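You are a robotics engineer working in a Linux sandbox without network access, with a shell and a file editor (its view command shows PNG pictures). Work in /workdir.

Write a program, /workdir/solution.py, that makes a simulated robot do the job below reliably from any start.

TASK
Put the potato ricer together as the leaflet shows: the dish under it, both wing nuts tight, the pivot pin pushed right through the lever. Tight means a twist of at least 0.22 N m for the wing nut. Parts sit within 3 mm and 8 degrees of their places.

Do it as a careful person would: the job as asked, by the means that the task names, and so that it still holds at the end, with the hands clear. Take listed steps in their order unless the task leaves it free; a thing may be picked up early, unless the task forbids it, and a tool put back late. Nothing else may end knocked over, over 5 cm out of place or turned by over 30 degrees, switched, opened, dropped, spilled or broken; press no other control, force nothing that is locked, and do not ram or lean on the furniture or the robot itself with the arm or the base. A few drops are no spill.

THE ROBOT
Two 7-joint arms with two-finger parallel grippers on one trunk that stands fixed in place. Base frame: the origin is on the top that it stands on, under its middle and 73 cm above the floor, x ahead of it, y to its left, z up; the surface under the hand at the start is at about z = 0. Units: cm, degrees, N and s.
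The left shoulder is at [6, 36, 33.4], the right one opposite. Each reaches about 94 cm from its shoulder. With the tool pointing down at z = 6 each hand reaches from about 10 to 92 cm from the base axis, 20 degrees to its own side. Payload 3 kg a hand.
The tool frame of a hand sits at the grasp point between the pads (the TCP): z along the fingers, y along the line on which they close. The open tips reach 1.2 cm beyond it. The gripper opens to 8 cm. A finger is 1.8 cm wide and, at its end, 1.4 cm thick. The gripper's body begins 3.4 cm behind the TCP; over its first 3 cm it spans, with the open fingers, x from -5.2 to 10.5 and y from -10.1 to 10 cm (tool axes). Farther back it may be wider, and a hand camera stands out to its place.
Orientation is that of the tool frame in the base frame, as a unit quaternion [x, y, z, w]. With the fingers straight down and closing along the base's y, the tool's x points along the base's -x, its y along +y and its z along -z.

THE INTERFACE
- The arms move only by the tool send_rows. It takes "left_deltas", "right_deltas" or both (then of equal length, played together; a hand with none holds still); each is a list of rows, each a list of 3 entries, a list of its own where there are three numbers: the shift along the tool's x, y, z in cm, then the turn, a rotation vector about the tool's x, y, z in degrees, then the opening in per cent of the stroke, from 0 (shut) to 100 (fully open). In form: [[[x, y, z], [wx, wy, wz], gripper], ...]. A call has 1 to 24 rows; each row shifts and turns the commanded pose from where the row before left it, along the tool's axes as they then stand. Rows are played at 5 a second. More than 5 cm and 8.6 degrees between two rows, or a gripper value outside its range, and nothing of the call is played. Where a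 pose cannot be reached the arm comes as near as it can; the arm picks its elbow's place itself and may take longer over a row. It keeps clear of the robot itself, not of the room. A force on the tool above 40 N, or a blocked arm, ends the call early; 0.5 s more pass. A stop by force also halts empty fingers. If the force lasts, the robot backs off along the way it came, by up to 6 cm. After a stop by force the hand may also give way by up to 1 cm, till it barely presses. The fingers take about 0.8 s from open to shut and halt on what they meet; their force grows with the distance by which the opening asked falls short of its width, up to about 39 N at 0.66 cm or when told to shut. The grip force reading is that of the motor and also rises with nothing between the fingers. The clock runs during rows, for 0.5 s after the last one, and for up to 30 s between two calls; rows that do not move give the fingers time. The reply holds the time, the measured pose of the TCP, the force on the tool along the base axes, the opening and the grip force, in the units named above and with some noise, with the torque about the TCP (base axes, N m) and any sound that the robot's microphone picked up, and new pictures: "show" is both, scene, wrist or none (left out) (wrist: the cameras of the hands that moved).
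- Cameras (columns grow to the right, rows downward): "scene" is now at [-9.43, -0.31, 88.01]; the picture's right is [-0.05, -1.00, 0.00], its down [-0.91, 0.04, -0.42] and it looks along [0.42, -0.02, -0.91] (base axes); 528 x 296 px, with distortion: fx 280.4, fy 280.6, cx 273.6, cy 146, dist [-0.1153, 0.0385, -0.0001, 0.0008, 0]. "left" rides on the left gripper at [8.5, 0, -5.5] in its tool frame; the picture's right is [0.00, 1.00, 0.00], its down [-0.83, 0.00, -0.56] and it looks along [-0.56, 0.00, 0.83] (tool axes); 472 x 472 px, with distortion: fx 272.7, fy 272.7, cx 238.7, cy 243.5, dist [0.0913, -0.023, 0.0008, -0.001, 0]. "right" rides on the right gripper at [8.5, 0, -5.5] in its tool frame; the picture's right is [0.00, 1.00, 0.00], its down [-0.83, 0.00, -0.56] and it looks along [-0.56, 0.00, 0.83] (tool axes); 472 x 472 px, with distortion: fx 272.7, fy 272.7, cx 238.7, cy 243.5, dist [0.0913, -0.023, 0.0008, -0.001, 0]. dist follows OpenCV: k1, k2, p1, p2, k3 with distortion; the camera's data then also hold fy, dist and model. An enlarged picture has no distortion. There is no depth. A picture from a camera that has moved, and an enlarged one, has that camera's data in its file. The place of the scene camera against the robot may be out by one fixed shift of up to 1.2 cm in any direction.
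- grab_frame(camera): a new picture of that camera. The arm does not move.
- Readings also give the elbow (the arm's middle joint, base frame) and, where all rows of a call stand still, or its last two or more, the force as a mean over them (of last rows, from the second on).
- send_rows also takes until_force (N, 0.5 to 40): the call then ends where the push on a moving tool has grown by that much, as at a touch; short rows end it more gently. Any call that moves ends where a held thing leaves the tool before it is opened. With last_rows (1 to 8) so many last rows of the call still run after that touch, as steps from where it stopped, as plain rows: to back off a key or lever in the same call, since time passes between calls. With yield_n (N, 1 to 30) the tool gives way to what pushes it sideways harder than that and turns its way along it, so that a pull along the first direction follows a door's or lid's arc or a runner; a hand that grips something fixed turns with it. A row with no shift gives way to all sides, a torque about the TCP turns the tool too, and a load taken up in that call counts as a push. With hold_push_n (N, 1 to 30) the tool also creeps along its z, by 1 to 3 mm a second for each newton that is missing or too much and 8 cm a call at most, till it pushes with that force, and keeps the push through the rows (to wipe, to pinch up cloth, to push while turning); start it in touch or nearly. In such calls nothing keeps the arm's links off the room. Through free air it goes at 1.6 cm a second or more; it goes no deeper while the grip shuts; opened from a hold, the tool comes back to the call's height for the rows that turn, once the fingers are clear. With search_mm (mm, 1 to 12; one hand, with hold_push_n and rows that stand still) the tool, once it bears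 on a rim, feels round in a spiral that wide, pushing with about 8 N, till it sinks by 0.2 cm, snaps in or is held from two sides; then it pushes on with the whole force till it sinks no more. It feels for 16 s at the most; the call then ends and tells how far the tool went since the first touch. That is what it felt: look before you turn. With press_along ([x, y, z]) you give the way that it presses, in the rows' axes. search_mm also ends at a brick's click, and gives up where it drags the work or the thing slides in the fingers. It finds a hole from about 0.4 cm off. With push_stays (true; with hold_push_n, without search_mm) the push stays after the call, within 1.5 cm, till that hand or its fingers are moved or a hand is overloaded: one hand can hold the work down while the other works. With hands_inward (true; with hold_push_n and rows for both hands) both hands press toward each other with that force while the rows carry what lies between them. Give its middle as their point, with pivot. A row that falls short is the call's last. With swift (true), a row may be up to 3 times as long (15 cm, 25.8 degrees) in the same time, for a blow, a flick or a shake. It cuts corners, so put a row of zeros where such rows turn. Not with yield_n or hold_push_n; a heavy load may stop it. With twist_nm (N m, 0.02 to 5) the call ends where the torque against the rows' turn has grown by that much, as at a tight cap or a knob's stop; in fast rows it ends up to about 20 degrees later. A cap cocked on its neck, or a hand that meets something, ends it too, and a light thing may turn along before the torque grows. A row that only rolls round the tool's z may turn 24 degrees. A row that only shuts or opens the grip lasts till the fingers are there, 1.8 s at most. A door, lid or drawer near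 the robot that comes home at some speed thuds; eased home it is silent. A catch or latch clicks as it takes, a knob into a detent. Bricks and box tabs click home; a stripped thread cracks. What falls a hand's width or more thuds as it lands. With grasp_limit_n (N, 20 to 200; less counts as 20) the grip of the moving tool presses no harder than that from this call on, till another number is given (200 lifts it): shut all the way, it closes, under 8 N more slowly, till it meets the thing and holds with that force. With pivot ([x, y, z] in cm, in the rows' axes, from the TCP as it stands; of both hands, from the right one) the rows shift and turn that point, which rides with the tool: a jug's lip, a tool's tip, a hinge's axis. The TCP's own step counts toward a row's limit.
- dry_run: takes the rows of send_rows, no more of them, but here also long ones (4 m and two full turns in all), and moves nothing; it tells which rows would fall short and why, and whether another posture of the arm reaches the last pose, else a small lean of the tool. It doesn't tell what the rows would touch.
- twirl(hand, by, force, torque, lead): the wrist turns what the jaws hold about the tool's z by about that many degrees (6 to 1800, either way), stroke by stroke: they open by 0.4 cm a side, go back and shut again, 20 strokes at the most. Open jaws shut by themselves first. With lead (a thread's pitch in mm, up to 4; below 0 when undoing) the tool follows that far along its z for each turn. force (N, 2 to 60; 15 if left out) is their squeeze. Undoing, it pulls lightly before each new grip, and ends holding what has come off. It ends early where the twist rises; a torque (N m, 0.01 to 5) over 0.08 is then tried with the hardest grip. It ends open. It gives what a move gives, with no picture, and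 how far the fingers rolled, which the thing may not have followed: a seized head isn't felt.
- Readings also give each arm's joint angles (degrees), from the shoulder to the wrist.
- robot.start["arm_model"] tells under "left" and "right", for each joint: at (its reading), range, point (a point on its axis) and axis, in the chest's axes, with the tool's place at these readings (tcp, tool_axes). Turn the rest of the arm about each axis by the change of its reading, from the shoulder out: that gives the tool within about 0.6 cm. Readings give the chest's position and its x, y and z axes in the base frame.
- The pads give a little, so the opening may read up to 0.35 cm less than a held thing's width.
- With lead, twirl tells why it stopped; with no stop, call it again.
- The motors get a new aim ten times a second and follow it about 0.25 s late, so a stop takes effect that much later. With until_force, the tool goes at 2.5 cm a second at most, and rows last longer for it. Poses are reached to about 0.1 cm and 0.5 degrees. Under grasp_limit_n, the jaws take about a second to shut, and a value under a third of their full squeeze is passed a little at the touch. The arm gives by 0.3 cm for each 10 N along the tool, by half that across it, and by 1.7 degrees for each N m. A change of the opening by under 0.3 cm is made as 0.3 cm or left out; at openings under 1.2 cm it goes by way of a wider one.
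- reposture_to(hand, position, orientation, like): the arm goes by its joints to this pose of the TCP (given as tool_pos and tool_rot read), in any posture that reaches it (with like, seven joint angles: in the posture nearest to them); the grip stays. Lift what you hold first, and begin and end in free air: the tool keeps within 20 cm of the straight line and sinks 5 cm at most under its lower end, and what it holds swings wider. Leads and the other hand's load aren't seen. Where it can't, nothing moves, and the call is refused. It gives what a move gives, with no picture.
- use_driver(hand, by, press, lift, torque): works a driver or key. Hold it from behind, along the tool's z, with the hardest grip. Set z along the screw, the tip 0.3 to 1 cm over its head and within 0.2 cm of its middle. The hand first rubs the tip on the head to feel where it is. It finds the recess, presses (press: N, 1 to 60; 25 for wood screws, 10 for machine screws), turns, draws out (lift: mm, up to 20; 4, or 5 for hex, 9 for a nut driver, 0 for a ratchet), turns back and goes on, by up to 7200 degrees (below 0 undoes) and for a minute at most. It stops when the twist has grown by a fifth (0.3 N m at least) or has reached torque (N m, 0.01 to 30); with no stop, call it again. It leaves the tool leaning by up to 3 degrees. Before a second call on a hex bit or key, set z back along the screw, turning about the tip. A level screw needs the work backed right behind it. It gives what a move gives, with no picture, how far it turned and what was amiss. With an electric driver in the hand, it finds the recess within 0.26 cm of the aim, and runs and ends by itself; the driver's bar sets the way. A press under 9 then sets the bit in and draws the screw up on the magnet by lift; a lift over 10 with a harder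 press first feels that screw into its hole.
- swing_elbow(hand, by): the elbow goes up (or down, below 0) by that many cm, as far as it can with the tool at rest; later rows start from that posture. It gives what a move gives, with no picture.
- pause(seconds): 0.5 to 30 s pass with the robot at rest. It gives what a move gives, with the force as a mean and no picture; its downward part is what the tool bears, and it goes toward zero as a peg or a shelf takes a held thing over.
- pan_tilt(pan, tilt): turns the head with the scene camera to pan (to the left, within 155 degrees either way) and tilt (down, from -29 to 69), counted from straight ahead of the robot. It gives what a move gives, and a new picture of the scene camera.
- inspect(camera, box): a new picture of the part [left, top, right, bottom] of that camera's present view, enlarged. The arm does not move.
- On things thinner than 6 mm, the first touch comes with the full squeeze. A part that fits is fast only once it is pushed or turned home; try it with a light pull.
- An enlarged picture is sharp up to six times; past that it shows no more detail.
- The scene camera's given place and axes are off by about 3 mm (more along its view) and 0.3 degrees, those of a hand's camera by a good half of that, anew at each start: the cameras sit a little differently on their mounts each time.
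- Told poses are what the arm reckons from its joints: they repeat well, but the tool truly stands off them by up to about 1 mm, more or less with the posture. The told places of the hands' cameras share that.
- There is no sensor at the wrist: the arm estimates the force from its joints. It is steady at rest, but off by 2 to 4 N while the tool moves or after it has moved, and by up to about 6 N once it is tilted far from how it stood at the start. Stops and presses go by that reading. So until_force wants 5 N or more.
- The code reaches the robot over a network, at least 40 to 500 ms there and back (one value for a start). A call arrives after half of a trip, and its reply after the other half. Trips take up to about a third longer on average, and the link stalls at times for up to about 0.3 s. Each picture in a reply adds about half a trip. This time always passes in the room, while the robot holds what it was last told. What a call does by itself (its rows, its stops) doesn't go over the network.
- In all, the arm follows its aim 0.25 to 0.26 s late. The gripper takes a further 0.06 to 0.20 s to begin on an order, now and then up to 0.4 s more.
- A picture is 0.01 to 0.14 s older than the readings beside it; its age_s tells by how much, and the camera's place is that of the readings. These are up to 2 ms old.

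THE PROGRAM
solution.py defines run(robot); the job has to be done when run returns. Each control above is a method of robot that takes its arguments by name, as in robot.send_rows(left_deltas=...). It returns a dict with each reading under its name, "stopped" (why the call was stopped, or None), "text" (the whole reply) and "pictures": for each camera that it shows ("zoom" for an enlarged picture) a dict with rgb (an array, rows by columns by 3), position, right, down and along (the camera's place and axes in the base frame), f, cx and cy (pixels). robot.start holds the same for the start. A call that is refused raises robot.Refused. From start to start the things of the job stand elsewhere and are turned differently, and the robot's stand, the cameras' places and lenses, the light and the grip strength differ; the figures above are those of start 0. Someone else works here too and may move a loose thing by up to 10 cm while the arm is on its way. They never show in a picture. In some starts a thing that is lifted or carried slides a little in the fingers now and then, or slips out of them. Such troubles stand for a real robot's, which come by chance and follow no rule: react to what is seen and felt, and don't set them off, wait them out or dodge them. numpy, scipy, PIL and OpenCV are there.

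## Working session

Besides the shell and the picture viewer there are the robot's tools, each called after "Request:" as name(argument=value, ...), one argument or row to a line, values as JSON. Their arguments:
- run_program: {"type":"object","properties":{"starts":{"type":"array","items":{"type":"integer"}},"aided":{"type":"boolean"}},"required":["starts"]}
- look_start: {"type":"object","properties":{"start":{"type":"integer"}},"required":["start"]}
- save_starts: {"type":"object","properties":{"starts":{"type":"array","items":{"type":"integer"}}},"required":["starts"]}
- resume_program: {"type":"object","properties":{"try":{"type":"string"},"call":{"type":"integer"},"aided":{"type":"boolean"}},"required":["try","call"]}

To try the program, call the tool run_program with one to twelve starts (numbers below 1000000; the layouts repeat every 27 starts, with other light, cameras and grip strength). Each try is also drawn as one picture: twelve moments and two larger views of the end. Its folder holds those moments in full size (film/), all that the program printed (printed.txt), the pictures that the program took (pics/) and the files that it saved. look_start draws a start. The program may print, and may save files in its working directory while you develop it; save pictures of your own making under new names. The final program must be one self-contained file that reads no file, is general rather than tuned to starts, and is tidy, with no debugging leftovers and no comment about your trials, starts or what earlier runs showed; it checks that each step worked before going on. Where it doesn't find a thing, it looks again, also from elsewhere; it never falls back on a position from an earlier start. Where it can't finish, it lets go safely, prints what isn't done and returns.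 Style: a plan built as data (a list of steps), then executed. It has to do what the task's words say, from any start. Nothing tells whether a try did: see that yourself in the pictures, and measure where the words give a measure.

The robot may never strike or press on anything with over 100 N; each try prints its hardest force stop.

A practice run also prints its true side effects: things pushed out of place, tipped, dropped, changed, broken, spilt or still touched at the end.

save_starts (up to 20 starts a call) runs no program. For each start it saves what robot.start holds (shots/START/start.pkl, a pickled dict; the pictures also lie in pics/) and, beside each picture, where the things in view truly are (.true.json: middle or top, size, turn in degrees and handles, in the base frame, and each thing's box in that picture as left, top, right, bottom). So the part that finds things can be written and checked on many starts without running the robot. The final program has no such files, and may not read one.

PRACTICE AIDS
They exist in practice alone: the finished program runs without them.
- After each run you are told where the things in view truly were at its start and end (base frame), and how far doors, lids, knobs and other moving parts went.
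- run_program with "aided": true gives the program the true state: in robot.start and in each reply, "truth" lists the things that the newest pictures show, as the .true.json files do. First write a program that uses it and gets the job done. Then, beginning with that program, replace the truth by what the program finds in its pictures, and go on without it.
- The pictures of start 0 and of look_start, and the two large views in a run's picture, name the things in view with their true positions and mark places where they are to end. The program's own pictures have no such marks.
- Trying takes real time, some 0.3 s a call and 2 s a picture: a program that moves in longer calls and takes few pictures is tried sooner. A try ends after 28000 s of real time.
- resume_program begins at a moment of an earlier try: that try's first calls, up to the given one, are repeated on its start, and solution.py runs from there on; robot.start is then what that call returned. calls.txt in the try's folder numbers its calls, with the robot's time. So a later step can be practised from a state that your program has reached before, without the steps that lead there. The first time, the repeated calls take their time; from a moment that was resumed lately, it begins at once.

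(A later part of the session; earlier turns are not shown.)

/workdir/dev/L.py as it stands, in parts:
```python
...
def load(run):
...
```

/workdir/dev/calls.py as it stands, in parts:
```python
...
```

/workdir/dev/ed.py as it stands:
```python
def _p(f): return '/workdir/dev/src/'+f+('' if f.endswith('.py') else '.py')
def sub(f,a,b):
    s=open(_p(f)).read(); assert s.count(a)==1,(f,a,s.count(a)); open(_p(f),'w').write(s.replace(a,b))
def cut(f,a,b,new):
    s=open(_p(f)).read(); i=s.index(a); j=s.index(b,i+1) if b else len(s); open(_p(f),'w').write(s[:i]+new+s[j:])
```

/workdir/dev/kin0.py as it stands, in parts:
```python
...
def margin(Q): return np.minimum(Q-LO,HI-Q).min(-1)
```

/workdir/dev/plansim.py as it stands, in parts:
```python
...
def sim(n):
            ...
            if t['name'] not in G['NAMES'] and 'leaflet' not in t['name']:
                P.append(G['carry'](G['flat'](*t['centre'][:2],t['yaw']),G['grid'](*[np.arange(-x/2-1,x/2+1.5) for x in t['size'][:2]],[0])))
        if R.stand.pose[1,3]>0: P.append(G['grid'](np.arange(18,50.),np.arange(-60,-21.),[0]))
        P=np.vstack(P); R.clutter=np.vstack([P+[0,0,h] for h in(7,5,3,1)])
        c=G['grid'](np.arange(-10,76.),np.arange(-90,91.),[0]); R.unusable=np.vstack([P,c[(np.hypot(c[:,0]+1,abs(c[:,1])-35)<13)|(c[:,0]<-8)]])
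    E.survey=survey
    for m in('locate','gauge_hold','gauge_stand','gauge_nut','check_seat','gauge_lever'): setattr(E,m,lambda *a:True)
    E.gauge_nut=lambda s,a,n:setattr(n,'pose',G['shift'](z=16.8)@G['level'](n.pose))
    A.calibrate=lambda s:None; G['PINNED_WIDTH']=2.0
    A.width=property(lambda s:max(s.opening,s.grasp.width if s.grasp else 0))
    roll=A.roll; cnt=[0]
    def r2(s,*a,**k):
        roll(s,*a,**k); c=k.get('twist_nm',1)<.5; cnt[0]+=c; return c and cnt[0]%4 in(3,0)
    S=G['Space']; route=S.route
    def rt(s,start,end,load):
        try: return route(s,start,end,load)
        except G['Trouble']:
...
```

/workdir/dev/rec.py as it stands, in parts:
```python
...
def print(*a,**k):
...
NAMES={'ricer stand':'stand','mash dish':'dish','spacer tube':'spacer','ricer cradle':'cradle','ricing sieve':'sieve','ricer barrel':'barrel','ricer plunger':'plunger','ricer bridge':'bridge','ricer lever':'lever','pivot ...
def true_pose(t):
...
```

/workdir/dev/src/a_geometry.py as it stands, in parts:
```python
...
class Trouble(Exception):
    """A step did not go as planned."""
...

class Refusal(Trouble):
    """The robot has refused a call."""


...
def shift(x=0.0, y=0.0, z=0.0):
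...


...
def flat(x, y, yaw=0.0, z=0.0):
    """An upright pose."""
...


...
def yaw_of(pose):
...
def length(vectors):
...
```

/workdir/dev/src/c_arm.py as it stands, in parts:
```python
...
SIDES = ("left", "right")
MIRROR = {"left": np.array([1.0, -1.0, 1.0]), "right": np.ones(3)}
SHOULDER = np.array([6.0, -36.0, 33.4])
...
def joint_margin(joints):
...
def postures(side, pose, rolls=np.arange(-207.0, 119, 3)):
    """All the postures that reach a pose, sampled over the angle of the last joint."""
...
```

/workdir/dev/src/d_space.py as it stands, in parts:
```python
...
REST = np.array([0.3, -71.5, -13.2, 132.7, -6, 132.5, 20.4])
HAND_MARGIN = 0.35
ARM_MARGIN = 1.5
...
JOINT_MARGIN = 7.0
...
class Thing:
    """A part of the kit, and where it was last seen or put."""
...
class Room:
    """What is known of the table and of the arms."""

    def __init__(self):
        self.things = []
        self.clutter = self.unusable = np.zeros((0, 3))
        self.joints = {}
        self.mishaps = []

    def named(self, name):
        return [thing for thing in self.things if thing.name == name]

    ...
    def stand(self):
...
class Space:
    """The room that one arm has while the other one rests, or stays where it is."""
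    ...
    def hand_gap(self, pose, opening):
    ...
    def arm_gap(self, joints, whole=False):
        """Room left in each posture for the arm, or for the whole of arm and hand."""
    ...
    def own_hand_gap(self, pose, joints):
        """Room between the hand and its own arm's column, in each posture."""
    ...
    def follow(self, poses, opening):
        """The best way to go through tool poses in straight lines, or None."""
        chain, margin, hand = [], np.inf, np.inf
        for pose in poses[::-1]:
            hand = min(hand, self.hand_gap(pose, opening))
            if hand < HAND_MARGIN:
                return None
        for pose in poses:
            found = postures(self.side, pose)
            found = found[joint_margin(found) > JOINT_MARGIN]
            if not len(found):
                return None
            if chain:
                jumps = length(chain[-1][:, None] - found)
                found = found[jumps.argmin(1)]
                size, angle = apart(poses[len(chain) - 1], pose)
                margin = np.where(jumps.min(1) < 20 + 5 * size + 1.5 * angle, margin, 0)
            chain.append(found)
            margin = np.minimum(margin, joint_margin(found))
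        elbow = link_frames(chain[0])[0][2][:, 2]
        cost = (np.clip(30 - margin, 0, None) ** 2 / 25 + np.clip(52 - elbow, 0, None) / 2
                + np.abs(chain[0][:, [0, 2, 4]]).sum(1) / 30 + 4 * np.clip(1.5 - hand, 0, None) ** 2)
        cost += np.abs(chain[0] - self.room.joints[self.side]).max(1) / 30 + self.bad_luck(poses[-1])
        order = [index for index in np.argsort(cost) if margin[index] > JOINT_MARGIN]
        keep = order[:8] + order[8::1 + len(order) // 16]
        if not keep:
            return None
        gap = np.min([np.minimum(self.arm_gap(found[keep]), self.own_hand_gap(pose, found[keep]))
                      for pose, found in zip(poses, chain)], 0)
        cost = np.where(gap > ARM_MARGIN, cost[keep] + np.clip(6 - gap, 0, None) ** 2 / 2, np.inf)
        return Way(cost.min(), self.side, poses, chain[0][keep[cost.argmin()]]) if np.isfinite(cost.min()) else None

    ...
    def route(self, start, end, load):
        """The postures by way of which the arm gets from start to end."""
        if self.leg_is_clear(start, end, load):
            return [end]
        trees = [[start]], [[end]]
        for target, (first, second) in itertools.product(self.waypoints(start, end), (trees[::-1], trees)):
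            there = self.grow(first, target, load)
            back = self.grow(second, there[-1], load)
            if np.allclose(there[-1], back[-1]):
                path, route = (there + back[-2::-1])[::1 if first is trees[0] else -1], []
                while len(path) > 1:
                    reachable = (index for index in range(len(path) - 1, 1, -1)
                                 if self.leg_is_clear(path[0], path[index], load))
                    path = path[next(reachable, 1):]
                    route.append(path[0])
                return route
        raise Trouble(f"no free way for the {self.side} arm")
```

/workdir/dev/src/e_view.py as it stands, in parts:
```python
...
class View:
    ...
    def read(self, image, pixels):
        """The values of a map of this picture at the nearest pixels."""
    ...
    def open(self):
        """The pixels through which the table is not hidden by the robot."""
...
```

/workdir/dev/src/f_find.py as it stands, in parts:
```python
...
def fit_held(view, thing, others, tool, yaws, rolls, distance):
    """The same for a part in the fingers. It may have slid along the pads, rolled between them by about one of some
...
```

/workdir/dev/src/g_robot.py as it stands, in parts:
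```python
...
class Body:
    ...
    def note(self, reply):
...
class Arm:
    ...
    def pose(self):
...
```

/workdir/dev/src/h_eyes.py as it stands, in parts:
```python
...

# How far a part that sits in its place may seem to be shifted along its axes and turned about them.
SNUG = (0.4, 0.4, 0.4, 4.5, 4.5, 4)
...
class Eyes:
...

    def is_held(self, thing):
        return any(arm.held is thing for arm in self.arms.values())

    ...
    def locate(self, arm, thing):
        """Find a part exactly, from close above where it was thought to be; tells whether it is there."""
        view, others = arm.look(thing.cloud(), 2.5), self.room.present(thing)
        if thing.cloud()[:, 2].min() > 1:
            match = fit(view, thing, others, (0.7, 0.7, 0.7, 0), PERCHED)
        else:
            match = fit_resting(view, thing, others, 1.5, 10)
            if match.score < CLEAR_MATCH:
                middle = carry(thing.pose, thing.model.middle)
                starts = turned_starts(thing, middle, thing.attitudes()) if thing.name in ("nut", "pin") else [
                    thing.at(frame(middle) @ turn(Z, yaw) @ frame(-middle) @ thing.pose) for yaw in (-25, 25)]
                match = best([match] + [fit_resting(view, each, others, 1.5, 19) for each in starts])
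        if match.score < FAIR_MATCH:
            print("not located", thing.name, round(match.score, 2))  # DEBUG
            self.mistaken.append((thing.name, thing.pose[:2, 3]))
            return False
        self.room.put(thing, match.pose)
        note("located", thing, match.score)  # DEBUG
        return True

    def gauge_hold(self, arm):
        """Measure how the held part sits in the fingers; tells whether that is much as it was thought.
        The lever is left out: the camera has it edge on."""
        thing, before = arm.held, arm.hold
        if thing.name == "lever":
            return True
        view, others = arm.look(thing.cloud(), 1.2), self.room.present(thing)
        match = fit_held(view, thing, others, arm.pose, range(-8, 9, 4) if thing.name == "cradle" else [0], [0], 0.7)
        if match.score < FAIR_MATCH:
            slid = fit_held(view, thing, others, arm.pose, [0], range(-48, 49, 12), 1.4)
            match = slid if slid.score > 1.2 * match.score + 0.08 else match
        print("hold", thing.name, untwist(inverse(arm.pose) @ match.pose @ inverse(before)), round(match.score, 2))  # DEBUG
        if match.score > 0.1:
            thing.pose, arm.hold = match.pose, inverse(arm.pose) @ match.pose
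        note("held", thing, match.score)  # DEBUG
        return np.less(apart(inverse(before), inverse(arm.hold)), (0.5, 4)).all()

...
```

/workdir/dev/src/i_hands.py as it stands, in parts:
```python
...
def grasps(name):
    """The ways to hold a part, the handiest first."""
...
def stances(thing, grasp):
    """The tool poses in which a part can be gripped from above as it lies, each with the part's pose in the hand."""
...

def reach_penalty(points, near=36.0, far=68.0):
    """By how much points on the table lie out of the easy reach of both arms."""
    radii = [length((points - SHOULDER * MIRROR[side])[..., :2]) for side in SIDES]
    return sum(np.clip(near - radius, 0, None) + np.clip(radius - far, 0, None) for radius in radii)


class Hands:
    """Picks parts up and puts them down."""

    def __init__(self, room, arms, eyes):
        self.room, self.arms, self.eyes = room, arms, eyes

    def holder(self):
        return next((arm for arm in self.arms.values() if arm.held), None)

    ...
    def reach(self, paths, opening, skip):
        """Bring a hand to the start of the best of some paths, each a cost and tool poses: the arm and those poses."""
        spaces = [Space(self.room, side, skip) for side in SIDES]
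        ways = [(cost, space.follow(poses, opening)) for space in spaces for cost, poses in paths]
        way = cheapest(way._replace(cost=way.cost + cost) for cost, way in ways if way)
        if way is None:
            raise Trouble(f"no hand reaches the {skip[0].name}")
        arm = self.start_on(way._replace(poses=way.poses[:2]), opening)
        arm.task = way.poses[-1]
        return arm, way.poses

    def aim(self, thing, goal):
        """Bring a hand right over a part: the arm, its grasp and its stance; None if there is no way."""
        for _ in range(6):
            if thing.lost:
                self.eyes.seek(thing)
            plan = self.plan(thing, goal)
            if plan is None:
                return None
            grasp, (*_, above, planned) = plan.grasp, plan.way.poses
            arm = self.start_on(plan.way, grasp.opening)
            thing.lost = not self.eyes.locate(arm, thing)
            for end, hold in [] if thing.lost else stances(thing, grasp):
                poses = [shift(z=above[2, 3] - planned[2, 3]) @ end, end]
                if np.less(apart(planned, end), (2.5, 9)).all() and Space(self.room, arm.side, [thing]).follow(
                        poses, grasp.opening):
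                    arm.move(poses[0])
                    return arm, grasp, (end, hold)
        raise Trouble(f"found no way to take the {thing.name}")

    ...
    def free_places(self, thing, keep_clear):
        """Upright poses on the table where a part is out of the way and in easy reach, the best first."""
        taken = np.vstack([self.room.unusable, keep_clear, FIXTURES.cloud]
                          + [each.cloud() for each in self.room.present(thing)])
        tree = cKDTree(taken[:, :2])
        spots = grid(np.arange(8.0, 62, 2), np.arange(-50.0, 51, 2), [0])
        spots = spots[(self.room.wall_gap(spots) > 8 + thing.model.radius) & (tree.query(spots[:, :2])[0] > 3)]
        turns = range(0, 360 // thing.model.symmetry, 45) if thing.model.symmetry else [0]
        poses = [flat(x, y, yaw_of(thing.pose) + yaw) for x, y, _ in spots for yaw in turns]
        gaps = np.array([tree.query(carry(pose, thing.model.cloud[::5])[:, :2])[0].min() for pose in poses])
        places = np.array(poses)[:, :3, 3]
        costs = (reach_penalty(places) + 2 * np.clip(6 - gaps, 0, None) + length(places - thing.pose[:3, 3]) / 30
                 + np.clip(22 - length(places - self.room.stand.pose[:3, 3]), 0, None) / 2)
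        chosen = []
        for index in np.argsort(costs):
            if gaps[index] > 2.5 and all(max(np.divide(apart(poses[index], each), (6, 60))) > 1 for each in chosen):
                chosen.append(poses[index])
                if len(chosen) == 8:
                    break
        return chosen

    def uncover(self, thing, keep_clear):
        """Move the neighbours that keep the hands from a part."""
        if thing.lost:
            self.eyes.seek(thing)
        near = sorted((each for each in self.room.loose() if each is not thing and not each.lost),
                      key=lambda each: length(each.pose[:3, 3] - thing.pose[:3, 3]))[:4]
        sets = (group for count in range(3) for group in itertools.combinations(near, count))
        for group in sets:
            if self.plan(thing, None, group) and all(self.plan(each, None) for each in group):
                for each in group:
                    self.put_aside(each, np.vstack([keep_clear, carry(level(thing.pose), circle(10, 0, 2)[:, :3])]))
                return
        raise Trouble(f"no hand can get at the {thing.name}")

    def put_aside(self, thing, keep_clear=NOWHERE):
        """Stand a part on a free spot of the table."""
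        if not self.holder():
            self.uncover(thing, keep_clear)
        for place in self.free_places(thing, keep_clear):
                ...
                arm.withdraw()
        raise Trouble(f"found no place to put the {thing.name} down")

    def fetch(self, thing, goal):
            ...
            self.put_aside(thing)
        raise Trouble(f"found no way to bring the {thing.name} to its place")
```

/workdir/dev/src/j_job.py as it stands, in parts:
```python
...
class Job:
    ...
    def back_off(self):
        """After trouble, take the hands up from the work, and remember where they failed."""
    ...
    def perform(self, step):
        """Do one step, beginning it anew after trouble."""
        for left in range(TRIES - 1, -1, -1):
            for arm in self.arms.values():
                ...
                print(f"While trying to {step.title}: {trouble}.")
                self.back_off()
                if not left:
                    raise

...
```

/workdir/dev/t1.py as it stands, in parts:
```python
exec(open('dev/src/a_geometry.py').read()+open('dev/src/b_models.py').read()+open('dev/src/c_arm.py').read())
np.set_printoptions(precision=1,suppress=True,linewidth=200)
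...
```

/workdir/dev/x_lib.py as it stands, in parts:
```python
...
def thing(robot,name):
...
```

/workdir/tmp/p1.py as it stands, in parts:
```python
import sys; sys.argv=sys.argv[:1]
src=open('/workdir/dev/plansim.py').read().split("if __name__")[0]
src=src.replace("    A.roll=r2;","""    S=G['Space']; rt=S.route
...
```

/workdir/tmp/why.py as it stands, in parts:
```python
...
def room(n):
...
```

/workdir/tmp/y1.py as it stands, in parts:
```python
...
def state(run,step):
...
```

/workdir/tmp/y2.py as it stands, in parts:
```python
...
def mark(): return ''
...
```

```bash
cd /workdir; python3 tmp/y3.py 34; python3 dev/calls.py 031_start76 207 212 sieve | cut -c1-250;  python3 dev/calls.py 031_start65 135 139 spacer | cut -c1-280; python3 - <<'E'
exec(open('/workdir/dev/L.py').read())
log=load('031_start66'); last=None
for c in log:
    for t in c['reply'].get('truth') or []:
        if t['name']=='ricer bridge' and c['i']>100 and t['centre']!=last: last=t['centre']; print(c['i'],c['name'],t['centre'],t['yaw'],c['state']['left_tool_pos'],c['state']['right_tool_pos'])
E
```

```text
85
plan_view 125 201
scan 201 290
scan 291 302
scan 302 323
start34 sta .42 | lea .49/.24 | dis .34 | bri .51 | cra .54 | lev .44 | pin .28 | sie .31/.00 | bar .22/.13 | plu .38 | spa .40 | spa .36 | nut .27/.01 | nut .23/.01 | 24s err med 0.94 max 1.32 nut
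323 {'plan_view': 0.8677158355712891, 'scan': 12.938803911209106, 'confirm': 2.0739166736602783, 'specks': 0.7591500282287598, 'chart': 0.3201417922973633}
207 send l t339.8 11 [-0.01  0.13  5.43 -0.   -0.   -0.25] 2.0 {'until_force': 10} -> [ 38.64 -20.36   2.14] yaw 141 tilt 0.0 w 1.94 0.1 F [0.3, 0.9, 0.1] M [0.03, 0.32, 0.18]  [([36.2, -23.3, 1.0], -111.0, 0)]
208 send l t340.8 1 [0. 0. 0. 0. 0. 0.] 0.0  -> [ 38.64 -20.36   2.15] yaw 141 tilt 0.0 w 0.32 28.7 F [0.0, 1.1, 0.2] M [0.0, 0.32, 0.18]  [([36.2, -23.3, 1.0], -111.0, 0)]
209 send l t342.3 9 [  0.     0.   -22.85   0.     0.     0.  ] 0.0  -> [ 38.6  -20.29  13.36] yaw 141 tilt 0.3 w 0.0 22.5 F [0.7, 0.7, -1.5] M [0.12, 0.23, 0.01] stopped in row 5 (left hand): the held t [([39.1, -19.3, 1.0], -107.0, 0)]
210 repo l t345.5 0    -> [36.72 32.45 52.23] yaw -171 tilt 9.1 w 0.0 22.3 F [0.9, 1.0, 0.7] M [0.11, 0.37, -0.03]  [([39.1, -19.3, 1.0], -107.0, 0)]
211 repo l t347.2 0    -> [11.62 43.19 53.86] yaw -154 tilt 16.3 w 0.0 22.9 F [1.7, 0.9, -0.9] M [0.07, 0.37, -0.05]  [([39.1, -19.3, 1.0], -107.0, 0)]
212 repo r t349.6 0    -> [ 40.33 -29.21  33.27] yaw -143 tilt 30.9 w 3.17 0.0 F [-2.1, -0.6, 2.6] M [0.08, -0.49, -0.01]  [([39.1, -19.3, 1.0], -107.0, 0)]
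135 send l t227.2 12 [-2.92  0.04  5.2   0.42  0.07  0.08] 4.2 {'until_force': 10} -> [14.9  66.13  5.16] yaw -119 tilt 29.8 w 4.16 0.1 F [-1.9, 1.8, 0.2] M [-0.07, -0.12, 0.32]  [([15.0, 66.3, 2.8], -86.0, 0), ([28.7, 67.9, 2.8], -102.0, 0)]
136 send l t229.0 1 [0. 0. 0. 0. 0. 0.] 0.0  -> [14.9  66.13  5.17] yaw -119 tilt 29.9 w 2.27 22.9 F [-1.7, 1.9, 0.6] M [-0.07, -0.1, 0.32]  [([15.0, 66.3, 2.8], -85.0, 0), ([28.7, 67.9, 2.8], -102.0, 0)]
137 send l t230.6 8 [  9.89   0.02 -17.19   0.     0.     0.  ] 0.0  -> [14.86 66.03 14.82] yaw -119 tilt 30.0 w 0.0 18.2 F [-1.5, 1.2, -2.0] M [-0.21, 0.0, 0.03] stopped in row 5 (left hand): the held t [([16.6, 62.2, 1.2], -159.0, 90), ([28.7, 67.9, 2.8], -102.0, 0)]
138 repo l t235.3 0    -> [28.68 67.94 25.01] yaw -120 tilt 15.0 w 0.0 18.2 F [-0.7, 1.7, -1.3] M [-0.14, -0.06, 0.15]  [([16.6, 62.2, 1.1], -158.0, 90), ([28.7, 67.9, 2.8], -102.0, 0)]
139 send l t236.9 5 [-3.56  0.04 13.55  0.   -0.03 -0.08] 4.2  -> [28.54 67.92 11.  ] yaw -120 tilt 15.2 w 4.13 0.0 F [-0.4, 1.7, 0.3] M [-0.17, -0.03, 0.14]  [([16.6, 62.2, 1.1], -158.0, 90), ([28.7, 67.9, 2.8], -102.0, 0)]
101 send_rows [8.2, -14.1, 4.3] -132.0 [11.7, 43.19, 53.86] [5.87, -12.08, 3.57]
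102 send_rows [8.2, -14.2, 2.4] -132.0 [11.7, 43.19, 53.86] [5.97, -12.22, 1.6]
270 reposture_to [3.7, -17.1, 2.4] -131.0 [10.01, -15.81, 10.34] [11.61, -43.2, 53.83]
```

View /workdir/runs/031_start66/film.png

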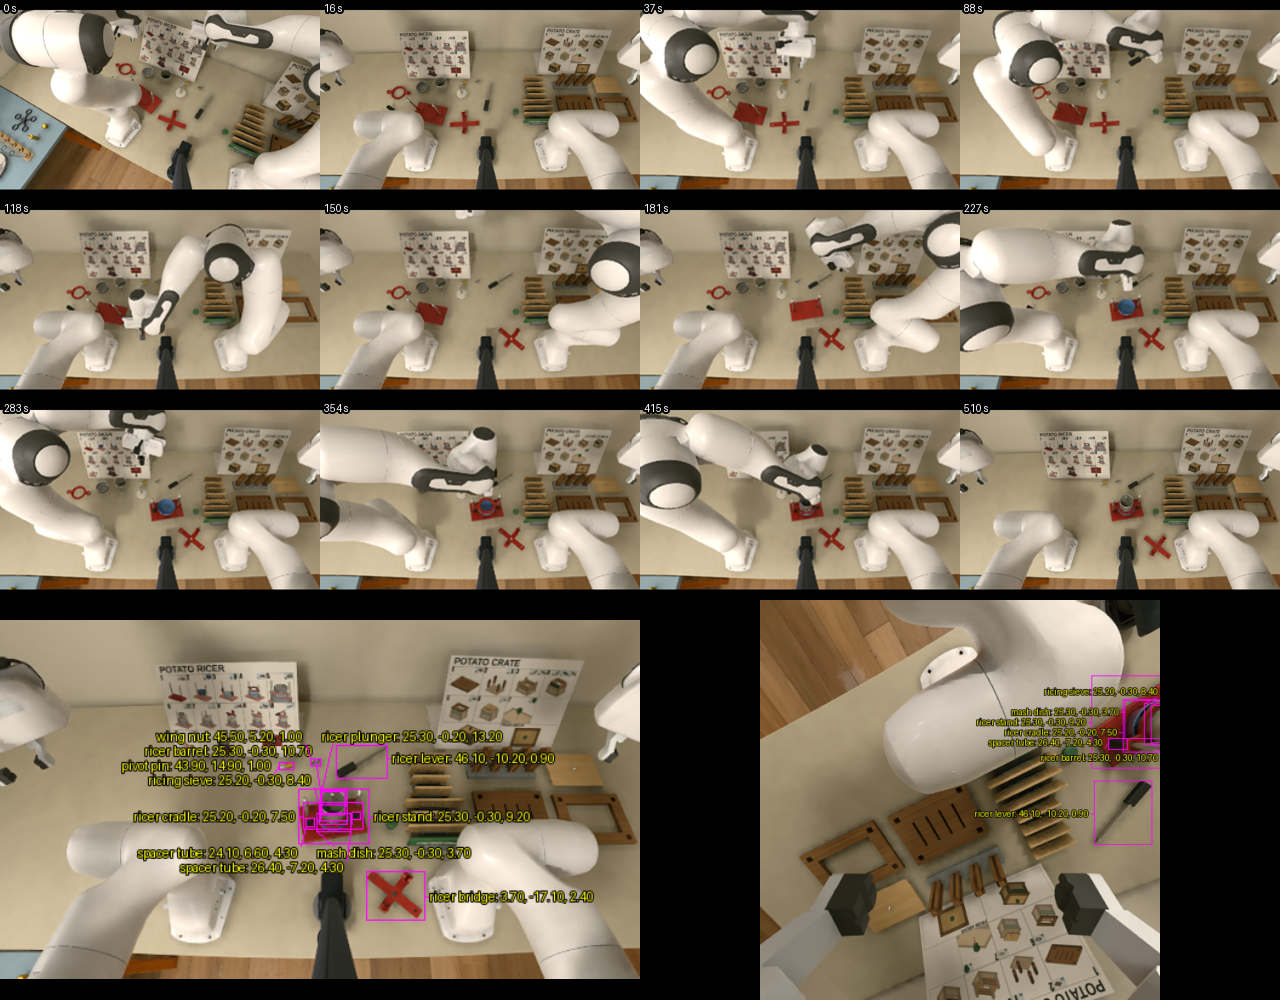

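```bash
cd /workdir; cat > tmp/y4.py <<'E'
exec(open('/workdir/tmp/y1.py').read().split("if __name__")[0])
def full(run,step):
    R=state(run,step); S=pickle.load(open(f'/workdir/runs/{run}/ckpt{step}.pkl','rb')); R.clutter,R.unusable,_,_=S['room']; R.joints={s:REST for s in SIDES}; return R
def why(R,thing):
    rows=[]
    for side in SIDES:
        S=Space(R,side,[thing])
        for g in grasps(thing.name):
            for end,_ in stances(thing,g):
                hg=min(S.hand_gap(p,g.opening) for p in(end,shift(z=6)@end)); Q=postures(side,end)
                if not len(Q): continue
                jm=joint_margin(Q); ag=S.arm_gap(Q); og=S.own_hand_gap(end,Q)
                sc=np.minimum(np.minimum(ag,og)-ARM_MARGIN,(jm-JOINT_MARGIN)/3); k=sc.argmax()
                rows.append((min(sc[k],hg-HAND_MARGIN),side,g.cost,hg,jm[k],ag[k],og[k],end[:3,3],Q[k].round()))
    for r in sorted(rows,key=lambda r:-r[0])[:5]: print('%.1f %s cost %.0f hand %.1f joint %.0f arm %.1f own %.1f'%r[:7],*r[7:])
if __name__=='__main__':
    R=full('031_start66',10); b=R.named('bridge')[0]; b.pose=flat(3.7,-17.1,-131)@shift(0,-.35); why(R,b)
    LAY=pickle.load(open('/workdir/tmp/layouts.pkl','rb'))
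    R=Room(); R.joints={s:REST for s in SIDES}; R.things=[Thing(NAMES[t['name']],true_pose(t)) for t in LAY[18] if t['name'] in('wing nut','ricer leaflet')]
    for n in R.named('nut'): print(n.pose[:3,3],yaw_of(n.pose)); why(R,n)
    for n in range(27): print(n,[(NAMES[t['name']][:3],t['centre'][:2]) for t in LAY[n] if t['name'] in NAMES and t['centre'][0]<16])
E
python3 tmp/y4.py
```

```text
-0.1 right cost 2 hand 0.3 joint 10 arm 3.4 own 4.8 [  1.32 -15.03   1.5 ] [ 87.  15.  16. 164. 154.  12. -12.]
-0.2 right cost 20 hand 0.1 joint 7 arm 2.4 own 3.5 [ -0.41 -13.52   2.6 ] [ 30.  23.  54. 167. 156.  18. -36.]
-0.3 left cost 2 hand 0.3 joint 25 arm 1.2 own 36.2 [  1.32 -15.03   1.5 ] [-133.  -44. -139.  124.  -31.   36.   69.]
-0.3 left cost 9 hand 0.0 joint 26 arm 2.4 own 34.7 [  6.45 -13.4    1.5 ] [  24.   73.   70.  121.  -83.   79. -171.]
-0.3 right cost 9 hand 0.0 joint 9 arm 2.4 own 5.4 [  6.45 -13.4    1.5 ] [ -5. -34. 135. 165. 142.  14. -57.]
[19.  19.9  0. ] -107.00000000000001
2.9 right cost 10 hand 3.2 joint 43 arm 9.1 own 38.1 [19.  19.9  1.5] [ 22.  56.  49. 116. -48.  34. -63.]
2.6 left cost 8 hand 3.0 joint 15 arm 5.9 own 7.7 [19.   19.9   1.35] [ 61.  20.   2. 159. 148.  -2.  78.]
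2.6 right cost 8 hand 3.0 joint 40 arm 5.5 own 38.3 [19.   19.9   1.35] [ 23.  59.  54. 114. -69.  48. -45.]
2.3 right cost 16 hand 2.7 joint 50 arm 9.7 own 39.7 [19.   19.9   1.61] [ 37.  45.  34. 118.  13.  28.  69.]
2.2 left cost 10 hand 3.2 joint 14 arm 9.1 own 10.2 [19.  19.9  1.5] [ 17.  32.  33. 149. 150. -19.  60.]
[ 37.2 -44.2   0. ] -96.00000000000001
3.9 right cost 10 hand 4.2 joint 24 arm 9.4 own 17.0 [ 37.2 -44.2   1.5] [-104.   69.   70.  150.  -85.   72.   45.]
3.9 right cost 10 hand 4.2 joint 23 arm 11.2 own 16.8 [ 37.2 -44.2   1.5] [ 16.  22. -19. 151. 141.   9.  45.]
3.8 right cost 2 hand 4.2 joint 18 arm 8.7 own 15.6 [ 37.2 -44.2   1.5] [ 35.  24. -42. 156.  81.  31.  12.]
3.6 right cost 2 hand 4.2 joint 18 arm 10.0 own 15.2 [ 37.2 -44.2   1.5] [-50.  20.  28. 156. -88.  23. -21.]
3.5 right cost 0 hand 4.8 joint 17 arm 9.1 own 15.1 [ 37.2  -44.2    1.35] [ 35.  25. -32. 157.  81.  13.  21.]
0 [('dis', [15.9, -2.1]), ('spa', [4.1, 7.5]), ('spa', [13.2, 9.7]), ('nut', [5.0, 13.8])]
1 [('dis', [14.4, -2.2]), ('spa', [9.2, 11.3]), ('spa', [15.0, 12.1]), ('nut', [14.2, 17.7])]
2 [('spa', [13.3, 14.7])]
3 [('spa', [2.4, -7.7])]
4 []
5 [('dis', [11.6, -16.2])]
6 [('dis', [14.7, -4.5]), ('spa', [10.9, 9.7])]
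7 []
8 [('spa', [11.1, 62.1])]
9 []
10 [('dis', [13.0, 2.0]), ('spa', [14.7, 13.5])]
11 [('dis', [15.7, 48.0]), ('spa', [15.0, 66.3]), ('bri', [14.6, 15.2])]
12 []
13 [('spa', [10.5, -3.2])]
14 [('spa', [12.2, 63.4])]
15 [('spa', [13.1, 63.0])]
16 [('dis', [14.1, -4.3])]
17 [('spa', [14.2, 11.9])]
18 [('spa', [6.5, 6.0])]
19 [('dis', [12.1, 0.0])]
20 [('bri', [14.1, 13.0])]
21 [('dis', [12.8, -1.4]), ('spa', [13.8, 7.2])]
22 [('spa', [10.2, -2.1]), ('nut', [13.5, 3.3]), ('bri', [10.5, -52.9])]
23 [('dis', [7.9, -20.1]), ('spa', [13.9, -5.8]), ('bri', [10.2, -53.9])]
24 [('spa', [15.1, 51.1]), ('bri', [15.6, 11.7])]
25 [('spa', [7.9, 63.2])]
26 [('dis', [15.1, 3.1])]
```

```bash
cd /workdir; cat > tmp/y5.py <<'E'
exec(open('/workdir/tmp/y4.py').read().split("if __name__")[0])
S=pickle.load(open('/workdir/tmp/ckpt11.pkl','rb')); R=Room(); R.things=[Thing(n,p) for n,p,_,_ in S['things']]
for t,(_,_,f,l) in zip(R.things,S['things']): t.fitted,t.lost=f,l; print(t.name,t.pose[:3,3],f,l)
R.clutter,R.unusable,_,_=S['room']; R.joints={s:REST for s in SIDES}
for n in R.named('nut'): print(n.pose[:3,3],yaw_of(n.pose)); why(R,n)
E
cat > tmp/y6.py <<'E'
import sys; sys.argv=['x']
s=open('/workdir/dev/plansim.py').read().replace("c=k.get('twist_nm',1)<.5","c=k.get('twist_nm',1) in(.3,G['TIGHT'])").replace("    A.calibrate=lambda s:None;","    G['REC'].append(type('R',(),dict(log=[]))); A.calibrate=lambda s:None;")
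open('/workdir/dev/plansim.py','w').write(s)
E
python3 tmp/y6.py; python3 dev/plansim.py 18 | cut -c1-250 | head -3; python3 tmp/y5.py
```

```text
18 cpu 57 sim 307 site 9.0 [25.53  0.29] -94 ['dish'] disR5 disR10 disL12 spaR12 spaR20/2 craR10 sieL19 barL8 pluL12/2 briR85/25 nutNinf nutNinf nutNinf nutNinf nutNinf nutNinf nutNinf nutNinf nutNinf nutNinf nutNinf nutNinf nutNinf nutNinf nutNinf n
    While trying to put on the first wing nut: no hand can get at the nut.
    While trying to put on the first wing nut: no hand can get at the nut.Traceback (most recent call last):
  File "/workdir/tmp/y5.py", line 1, in <module>
    exec(open('/workdir/tmp/y4.py').read().split("if __name__")[0])
    ~~~~^^^^^^^^^^^^^^^^^^^^^^^^^^^^^^^^^^^^^^^^^^^^^^^^^^^^^^^^^^^
  File "<string>", line 1
    exec(open('/workdir/tmp/y1.py').read().split("
                                                 ^
SyntaxError: unterminated string literal (detected at line 1)
```

```bash
cd /workdir; python3 - <<'E'
a=open('tmp/y1.py').read().split("if __name__")[0].split('\n',1)[1]; b=open('tmp/y4.py').read().split("\nif __name__")[0].split('\n',1)[1]
open('dev/L.py','a').write(a+b+'\ndef mark(): return ""\ndef note(*a): pass\n')
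s=open('tmp/y5.py').read().split('\n',1)[1]; open('tmp/y5.py','w').write("exec(open('/workdir/dev/L.py').read())\n"+s)
E
python3 tmp/y5.py
```

```text
stand [25.53  0.29  0.  ] False False
dish [25.53  0.29  1.5 ] True False
spacer [25.05 -6.7   1.5 ] True False
spacer [26.01  7.27  1.5 ] True False
cradle [25.53  0.29  7.05] True False
sieve [25.53  0.29  7.4 ] True False
barrel [25.53  0.29  7.7 ] True False
plunger [25.53  0.29  7.7 ] True False
bridge [25.53  0.29 15.8 ] True False
pin [ 32.92 -42.4    0.  ] False False
nut [19.  19.9  0. ] False False
nut [ 37.2 -44.2   0. ] False False
leaflet [ 49.37 -22.87   0.  ] False False
lever [ 18.8 -55.    0. ] False False
[19.  19.9  0. ] -107.00000000000001
1.5 left cost 8 hand 3.0 joint 12 arm 3.5 own 7.7 [19.   19.9   1.35] [  28.   19.    4.  162. -132.    2.  -33.]
1.3 left cost 10 hand 2.4 joint 11 arm 3.1 own 10.2 [19.  19.9  1.5] [  57.   30.  -24.  152. -133.  -22.  -30.]
0.5 left cost 8 hand 0.9 joint 8 arm 2.1 own 6.3 [19.   19.9   1.35] [ 94.  19. -19. 166. 122.   7. -63.]
0.1 left cost 10 hand 0.4 joint 8 arm 2.5 own 4.4 [19.  19.9  1.5] [131.  30. -44. 166. 155.  13.  99.]
0.0 left cost 10 hand 1.8 joint 8 arm 1.5 own 7.0 [19.  19.9  1.5] [  51.   29.  -17.  150. -141.  -21. -201.]
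[ 37.2 -44.2   0. ] -96.00000000000001
2.5 right cost 8 hand 2.8 joint 17 arm 9.1 own 15.3 [ 37.2  -44.2    1.35] [ 35.  25. -32. 157.  81.  13. -69.]
2.5 right cost 8 hand 2.8 joint 17 arm 9.2 own 19.7 [ 37.2  -44.2    1.35] [ -62.   24.   29.  157.  -80.   12. -129.]
2.2 right cost 10 hand 2.6 joint 24 arm 9.4 own 17.0 [ 37.2 -44.2   1.5] [-104.   69.   70.  150.  -85.   72.   45.]
2.2 right cost 10 hand 2.6 joint 24 arm 9.4 own 22.1 [ 37.2 -44.2   1.5] [-104.   69.   70.  150.  -85.   72. -135.]
2.1 right cost 16 hand 2.4 joint 28 arm 6.5 own 18.7 [ 37.2  -44.2    1.61] [ 32.  29. -39. 146.  24.  45. -24.]
```

```bash
cd /workdir; cat >> tmp/y5.py <<'E'
n=R.named('nut')[0]; S=Space(R,'left',[n])
for g in grasps('nut'):
    for end,_ in stances(n,g):
        out=[]
        for h in (0,2,4,6.15):
            P=shift(z=h)@end; Q=postures('left',P)
            if not len(Q): out.append('-'); continue
            jm=joint_margin(Q); ag=S.arm_gap(Q); og=S.own_hand_gap(P,Q); sc=np.minimum(np.minimum(ag,og)-ARM_MARGIN,(jm-JOINT_MARGIN)/3); k=sc.argmax()
            out.append('%.1f(h%.1f j%.0f a%.1f o%.1f)'%(sc[k],S.hand_gap(P,g.opening),jm[k],ag[k],og[k]))
        if g.cost<20: print(g.cost,*out)
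E
python3 tmp/y5.py | tail -22
```

```text
2.0 0.9(h-2.0 j10 a3.9 o2.4) 0.5(h-1.7 j9 a3.5 o2.0) -0.3(h-1.3 j7 a2.8 o1.2) -0.7(h-0.9 j5 a0.9 o0.8)
2.0 -0.0(h1.3 j7 a1.5 o6.7) -1.3(h1.0 j3 a0.3 o6.3) -0.8(h1.0 j5 a0.7 o5.9) 0.3(h1.4 j8 a1.9 o5.5)
2.0 -0.0(h1.3 j7 a1.5 o6.7) -1.3(h1.0 j3 a0.3 o6.3) -0.8(h1.0 j5 a0.7 o5.9) 0.3(h1.4 j8 a1.9 o5.5)
2.0 0.9(h-2.0 j10 a3.9 o2.4) 0.8(h-1.7 j10 a4.6 o2.3) -0.3(h-1.3 j8 a2.8 o1.2) -0.7(h-0.9 j5 a0.9 o0.8)
8.0 -0.7(h-3.2 j5 a2.3 o0.8) -0.5(h-3.2 j9 a1.1 o1.0) -0.8(h-2.7 j6 a1.0 o0.7) -1.7(h-2.1 j3 a0.9 o-0.2)
8.0 0.6(h0.0 j9 a2.1 o8.4) -0.4(h0.0 j6 a1.2 o7.6) -1.1(h0.0 j7 a0.4 o7.0) -1.2(h0.5 j4 a0.3 o6.7)
8.0 0.6(h0.0 j9 a2.1 o8.4) -0.4(h0.0 j6 a1.2 o7.6) -1.1(h0.0 j7 a0.4 o7.0) -1.2(h0.5 j4 a0.3 o6.7)
8.0 -0.7(h-3.2 j12 a1.0 o0.8) -0.5(h-3.2 j9 a1.1 o1.0) -0.8(h-2.7 j6 a1.0 o0.7) -1.7(h-2.1 j3 a0.9 o-0.2)
8.0 0.5(h0.9 j8 a2.1 o6.3) 1.2(h0.9 j11 a2.7 o5.7) 1.9(h0.9 j13 a3.6 o5.4) 2.0(h1.1 j13 a5.1 o5.4)
8.0 1.5(h3.0 j12 a3.5 o7.7) 1.7(h3.0 j12 a3.2 o7.5) 1.9(h3.0 j13 a3.6 o7.3) 2.0(h3.2 j13 a5.1 o7.3)
10.0 0.4(h0.4 j8 a2.5 o4.4) 0.1(h0.1 j7 a3.5 o4.0) -0.2(h0.1 j6 a1.4 o3.1) -1.9(h0.3 j1 a-0.4 o3.2)
10.0 1.3(h2.4 j11 a3.1 o10.2) 0.7(h2.6 j9 a2.3 o9.7) 0.3(h3.2 j8 a1.8 o9.2) -0.6(h3.1 j5 a2.8 o8.9)
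10.0 0.0(h1.8 j8 a1.5 o7.0) 0.4(h1.8 j10 a1.9 o6.7) 0.3(h2.1 j8 a1.8 o6.4) -0.6(h2.7 j5 a2.8 o6.3)
10.0 0.4(h0.4 j8 a2.5 o4.4) 0.1(h0.7 j7 a3.5 o4.0) -0.2(h1.3 j6 a1.4 o3.1) -1.9(h1.8 j1 a-0.4 o3.2)
16.0 -1.8(h-2.7 j3 a-0.3 o0.8) -1.1(h-1.7 j4 a0.5 o1.0) -2.8(h-1.3 j1 a-1.3 o1.1) -4.5(h-0.4 j0 a-3.0 o0.5)
16.0 1.8(h0.0 j12 a3.4 o11.8) 1.2(h0.0 j11 a2.7 o11.1) 0.6(h0.0 j10 a2.1 o10.7) 0.3(h0.7 j9 a1.8 o10.4)
16.0 1.8(h0.0 j12 a3.4 o8.1) 1.2(h0.0 j11 a2.7 o7.8) 0.6(h0.0 j10 a2.1 o7.8) 0.3(h0.7 j8 a1.9 o7.2)
16.0 -1.8(h-2.7 j3 a-0.3 o0.8) -1.1(h-1.7 j4 a0.5 o1.0) -2.8(h-1.3 j1 a-1.3 o1.1) -4.5(h-0.4 j1 a-3.0 o0.5)
18.0 -0.7(h-3.9 j8 a0.9 o0.8) -0.9(h-3.8 j10 a0.9 o0.6) -0.9(h-3.9 j13 a1.1 o0.6) -1.7(h-3.4 j2 a3.3 o-0.2)
18.0 -1.1(h-2.8 j12 a0.4 o9.7) -1.2(h-0.8 j12 a0.3 o8.9) -0.9(h0.0 j5 a0.6 o8.4) -0.1(h0.0 j9 a1.4 o8.1)
18.0 -1.1(h0.0 j13 a0.4 o9.7) -1.2(h0.0 j10 a0.3 o8.9) -0.9(h0.0 j9 a0.6 o8.4) -0.1(h0.0 j7 a1.4 o8.1)
18.0 -0.7(h-3.9 j8 a0.9 o0.8) -0.9(h-3.8 j10 a0.9 o0.6) -0.9(h-3.9 j13 a1.1 o0.6) -1.7(h-3.4 j4 a-0.1 o-0.2)
```

```bash
cd /workdir; python3 - <<'E'
exec(open('/workdir/dev/ed.py').read())
sub('a_geometry','''class Refusal(Trouble):''','''class NoRoom(Trouble):
    """No way was found that keeps the wanted distance from everything."""


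class Refusal(Trouble):''')
sub('d_space','''        self.mishaps = []

''','''        self.mishaps = []
        self.caution = 1.0

''')
sub('d_space','''    """What is known of the table and of the arms."""''','''    """What is known of the table and of the arms. Caution is the share of the usual margins that the arms keep."""''')
sub('d_space','''        chain, margin, hand = [], np.inf, np.inf
''','''        chain, margin, hand, caution = [], np.inf, np.inf, self.room.caution
''')
sub('d_space','if hand < HAND_MARGIN:','if hand < caution * HAND_MARGIN:')
sub('d_space','''found[joint_margin(found) > JOINT_MARGIN]''','''found[joint_margin(found) > caution * JOINT_MARGIN]''')
sub('d_space','''if margin[index] > JOINT_MARGIN]
        keep = order[:8] + order[8::1 + len(order) // 16]''','''if margin[index] > caution * JOINT_MARGIN]
        keep = order[:8] + order[8::1 + int(len(order) * caution ** 2 / 16)]''')
sub('d_space','cost = np.where(gap > ARM_MARGIN, cost[keep]','cost = np.where(gap > caution * ARM_MARGIN, cost[keep]')
sub('d_space','''raise Trouble(f"no free way''','''raise NoRoom(f"no free way''')
sub('i_hands','''raise Trouble(f"no hand reaches''','''raise NoRoom(f"no hand reaches''')
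sub('i_hands','''        raise Trouble(f"no hand can get at the {thing.name}")''','''        if self.room.caution < 1:
            self.eyes.doubt(thing)
        raise NoRoom(f"no hand can get at the {thing.name}")''')
sub('i_hands','''raise Trouble(f"found no place''','''raise NoRoom(f"found no place''')
sub('i_hands','''raise Trouble(f"found no way to bring''','''raise NoRoom(f"found no way to bring''')
sub('i_hands','''            thing.lost = not self.eyes.locate(arm, thing)
            for end, hold in [] if thing.lost else stances(thing, grasp):''','''            for end, hold in stances(thing, grasp) if self.eyes.locate(arm, thing) else []:''')
sub('h_eyes','''            self.mistaken.append((thing.name, thing.pose[:2, 3]))
''','''            self.doubt(thing)
''')
sub('h_eyes','''    def is_held(self''','''    def doubt(self, thing):
        """Take a part for lost, and its last place for less likely."""
        self.mistaken.append((thing.name, thing.pose[:2, 3]))
        thing.lost = True

    def is_held(self''')
sub('j_job','''        """Do one step, beginning it anew after trouble."""
''','''        """Do one step, beginning it anew after trouble, with narrower margins if there was no room."""
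        self.room.caution = 1.0
''')
sub('j_job','''                self.back_off()
''','''                if isinstance(trouble, NoRoom):
                    self.room.caution = max(0.25, self.room.caution / 2)
                self.back_off()
''')
# nut yaw in the grip
sub('h_eyes','''        match = fit_held(view, thing, others, arm.pose, range(-8, 9, 4) if thing.name == "cradle" else [0], [0], 0.7)
''','''        twirl = TURN_IN_GRIP.get(thing.name, 0)
        match = fit_held(view, thing, others, arm.pose, range(-twirl, twirl + 1, 4), [0], 0.7)
''')
sub('h_eyes','''# How far a part that sits''','''# How far a part may turn about its own axis as the fingers shut on it.
TURN_IN_GRIP = {"cradle": 8, "nut": 16}

# How far a part that sits''')
# places
cut('i_hands','def reach_penalty','class Hands','''def reach_penalty(points, near=36.0, far=68.0):
    """By how much points on the table lie out of easy reach, for each arm."""
    radii = np.array([length((points - SHOULDER * MIRROR[side])[..., :2]) for side in SIDES])
    return np.clip(near - radii, 0, None) + np.clip(radii - far, 0, None)


''')
sub('i_hands','np.arange(-50.0, 51, 2)','np.arange(-70.0, 71, 2)')
sub('i_hands','''        costs = (reach_penalty(places) + 2 * np.clip(6 - gaps, 0, None) + length(places - thing.pose[:3, 3]) / 30
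                 + np.clip(22 - length(places - self.room.stand.pose[:3, 3]), 0, None) / 2)
''','''        reach = reach_penalty(places)
        costs = ((reach + reach_penalty(thing.pose[None, :3, 3]) / 2).min(0) + reach.max(0).clip(0, 20) / 4
                 + 2 * np.clip(6 - gaps, 0, None) + length(places - thing.pose[:3, 3]) / 30
                 + np.clip(22 - length(places - self.room.stand.pose[:3, 3]), 0, None) / 2
                 + np.clip(18 + thing.model.radius - places[:, 0], 0, None))
''')
E
cat > dev/stats.py <<'E'
import sys,re,glob,numpy as np,collections
np.set_printoptions(precision=2,suppress=True)
D=collections.defaultdict(list)
for pat in sys.argv[1:]:
  for f in sorted(glob.glob(f'/workdir/runs/{pat}*/dbg.txt')):
    for l in open(f):
        m=re.match(r'\s+(located|held|seated|stand|nut|lever) (\w+) ([-\d.]+) err \[(.*?)\] (?:yaw (\S+))?.*?#(\d+)',l)
        if m: D[m[1],m[2]].append((float(m[3]),np.array(m[4].split(),float),float(m[5] or 0),f.split('/')[-2][:3]+'_'+f.split('/')[-2][9:]+'#'+m[6]))
for k in sorted(D):
    v=D[k]; s=np.array([e[0] for e in v]); xy=np.array([np.hypot(*e[1][:2]) for e in v]); y=np.abs([e[2] for e in v])
    print('%-8s%-8s n%3d score min %.2f med %.2f | xy med %.2f max %.2f %s | yaw max %.1f'%(*k,len(v),s.min(),np.median(s),np.median(xy),xy.max(),v[xy.argmax()][3],y.max()),v[s.argmin()][3] if s.min()<.45 else '')
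E
python3 dev/stats.py 031 025 028; grep -h -E "^(guide|whole)" runs/031_*/dbg.txt | awk '{print $1,($1=="guide"?$2:""),$NF}' | sort | awk '{k=$1" "(NF>2?$2:""); a[k]=a[k]" "$NF} END{for(k in a)print k,a[k]}'; grep -h -E "^(felt|pressed|top up)" runs/031_*/dbg.txt | cut -c1-120
```

```text
held    barrel   n 18 score min 0.64 med 0.72 | xy med 0.06 max 0.16 031_65#246 | yaw max 0.0 
held    bridge   n 24 score min 0.30 med 0.70 | xy med 0.10 max 0.44 025_6#509 | yaw max 0.7 025_6#509
held    cradle   n 23 score min 0.49 med 0.70 | xy med 0.07 max 0.16 031_65#201 | yaw max 0.6 
held    dish     n 20 score min 0.58 med 0.68 | xy med 0.06 max 0.16 025_14#120 | yaw max 0.0 
held    nut      n 30 score min 0.35 med 0.63 | xy med 0.08 max 1.00 031_65#405 | yaw max 9.1 031_65#396
held    pin      n 10 score min 0.67 med 0.74 | xy med 0.10 max 0.16 028_14#35 | yaw max 0.7 
held    plunger  n 21 score min 0.65 med 0.74 | xy med 0.06 max 0.45 025_14#95 | yaw max 0.0 
held    sieve    n 18 score min 0.46 med 0.67 | xy med 0.07 max 0.16 025_14#227 | yaw max 0.0 
held    spacer   n 36 score min 0.15 med 0.72 | xy med 0.09 max 2.74 025_14#158 | yaw max 0.0 025_14#161
lever   lever    n  3 score min 0.76 med 0.77 | xy med 0.08 max 0.11 028_14#26 | yaw max 0.6 
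located barrel   n  6 score min 0.77 med 0.83 | xy med 0.09 max 0.09 031_54#179 | yaw max 0.0 
located bridge   n  7 score min 0.71 med 0.77 | xy med 0.11 max 0.18 025_6#258 | yaw max 0.3 
located cradle   n  9 score min 0.84 med 0.85 | xy med 0.07 max 0.12 031_66#192 | yaw max 0.5 
located dish     n  7 score min 0.57 med 0.65 | xy med 0.08 max 0.16 025_14#115 | yaw max 0.0 
located lever    n  8 score min 0.70 med 0.79 | xy med 0.10 max 0.19 025_6#716 | yaw max 0.7 
located nut      n 10 score min 0.58 med 0.64 | xy med 0.07 max 0.10 025_6#516 | yaw max 0.9 
located pin      n  5 score min 0.62 med 0.66 | xy med 0.02 max 0.10 031_54#470 | yaw max 0.5 
located plunger  n  7 score min 0.78 med 0.85 | xy med 0.09 max 0.13 025_14#83 | yaw max 0.0 
located sieve    n  7 score min 0.72 med 0.76 | xy med 0.06 max 0.11 031_76#227 | yaw max 0.0 
located spacer   n 14 score min 0.83 med 0.86 | xy med 0.08 max 2.72 025_14#153 | yaw max 0.0 
located stand    n 11 score min 0.68 med 0.76 | xy med 0.13 max 0.23 031_66#109 | yaw max 0.7 
nut     nut      n 18 score min 0.53 med 0.58 | xy med 0.08 max 0.20 031_76#450 | yaw max 1.2 
seated  barrel   n  6 score min 0.68 med 0.80 | xy med 0.09 max 0.16 031_54#194 | yaw max 0.0 
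seated  bridge   n  5 score min 0.42 med 0.61 | xy med 0.13 max 0.36 025_6#512 | yaw max 1.2 025_6#512
seated  cradle   n  6 score min 0.76 med 0.78 | xy med 0.05 max 0.18 031_65#210 | yaw max 0.7 
seated  dish     n  6 score min 0.62 med 0.67 | xy med 0.11 max 0.14 031_65#128 | yaw max 0.0 
seated  lever    n  4 score min 0.17 med 0.79 | xy med 0.10 max 0.13 025_6#729 | yaw max 0.5 025_6#729
seated  nut      n  9 score min 0.56 med 0.69 | xy med 0.06 max 0.09 031_54#364 | yaw max 0.8 
seated  pin      n  2 score min 0.39 med 0.52 | xy med 0.06 max 0.09 028_14#76 | yaw max 0.4 028_14#76
seated  plunger  n  6 score min 0.64 med 0.75 | xy med 0.11 max 0.13 031_76#282 | yaw max 0.0 
seated  sieve    n  6 score min 0.64 med 0.70 | xy med 0.08 max 0.18 031_65#229 | yaw max 0.0 
seated  spacer   n 12 score min 0.33 med 0.52 | xy med 0.07 max 0.14 031_54#134 | yaw max 0.0 031_76#152
stand   stand    n 68 score min 0.21 med 0.59 | xy med 0.09 max 0.27 025_6#247 | yaw max 1.2 025_6#505
guide post  0.08 0.35 0.39 0.58 0.6 0.6 0.62 0.65 0.66 0.68 0.7 0.7 0.71 0.76
guide posts  0.0 0.0 0.0 0.47 0.5 0.52 0.53 0.57 0.64
guide cradle  0.54 0.57 0.58 0.58
whole   0.61 0.62 0.68 0.71
guide sieve  0.52 0.52 0.53 0.56
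guide stand  0.58 0.59 0.62 0.62
guide bridge  0.47 0.57 0.59 0.65 0.67 0.68 0.69 0.72
guide barrel  0.67 0.67 0.71 0.71
top up [0.13, 0.13, 0.25] 1.77 #339 cpu 121
top up [-0.1, -0.02, 0.35] 1.77 #437 cpu 139
pressed 4.9 [0.0, 2.0, 3.8] #492 cpu 150
top up [-0.01, 0.37, 0.16] 1.82 #381 cpu 130
felt bridge 0.32 [-0.1  -0.06  0.32] [-5.5, 0.2, -4.9] #301 cpu 139
felt bridge 0.53 [-0.13 -0.04  0.53] [-1.1, -0.4, -5.6] #309 cpu 142
felt bridge -0.0 [-0.12  0.12 -0.  ] [-1.6, -0.6, -1.7] #317 cpu 145
felt nut -0.05 [ 0.03  0.15 -0.05] [0.6, -1.6, -0.4] #338 cpu 149
top up [0.43, -0.49, 0.14] 1.8 #413 cpu 158
felt nut 0.01 [-0.05 -0.07  0.01] [-1.3, -0.9, 0.4] #437 cpu 166
top up [0.02, 0.28, 0.1] 1.76 #516 cpu 172
felt pin -0.22 [0.43 0.1  0.01] [-8.9, -2.3, -0.4] #560 cpu 183
pressed 4.9 [3.4, 5.3, 1.7] #571 cpu 183
```

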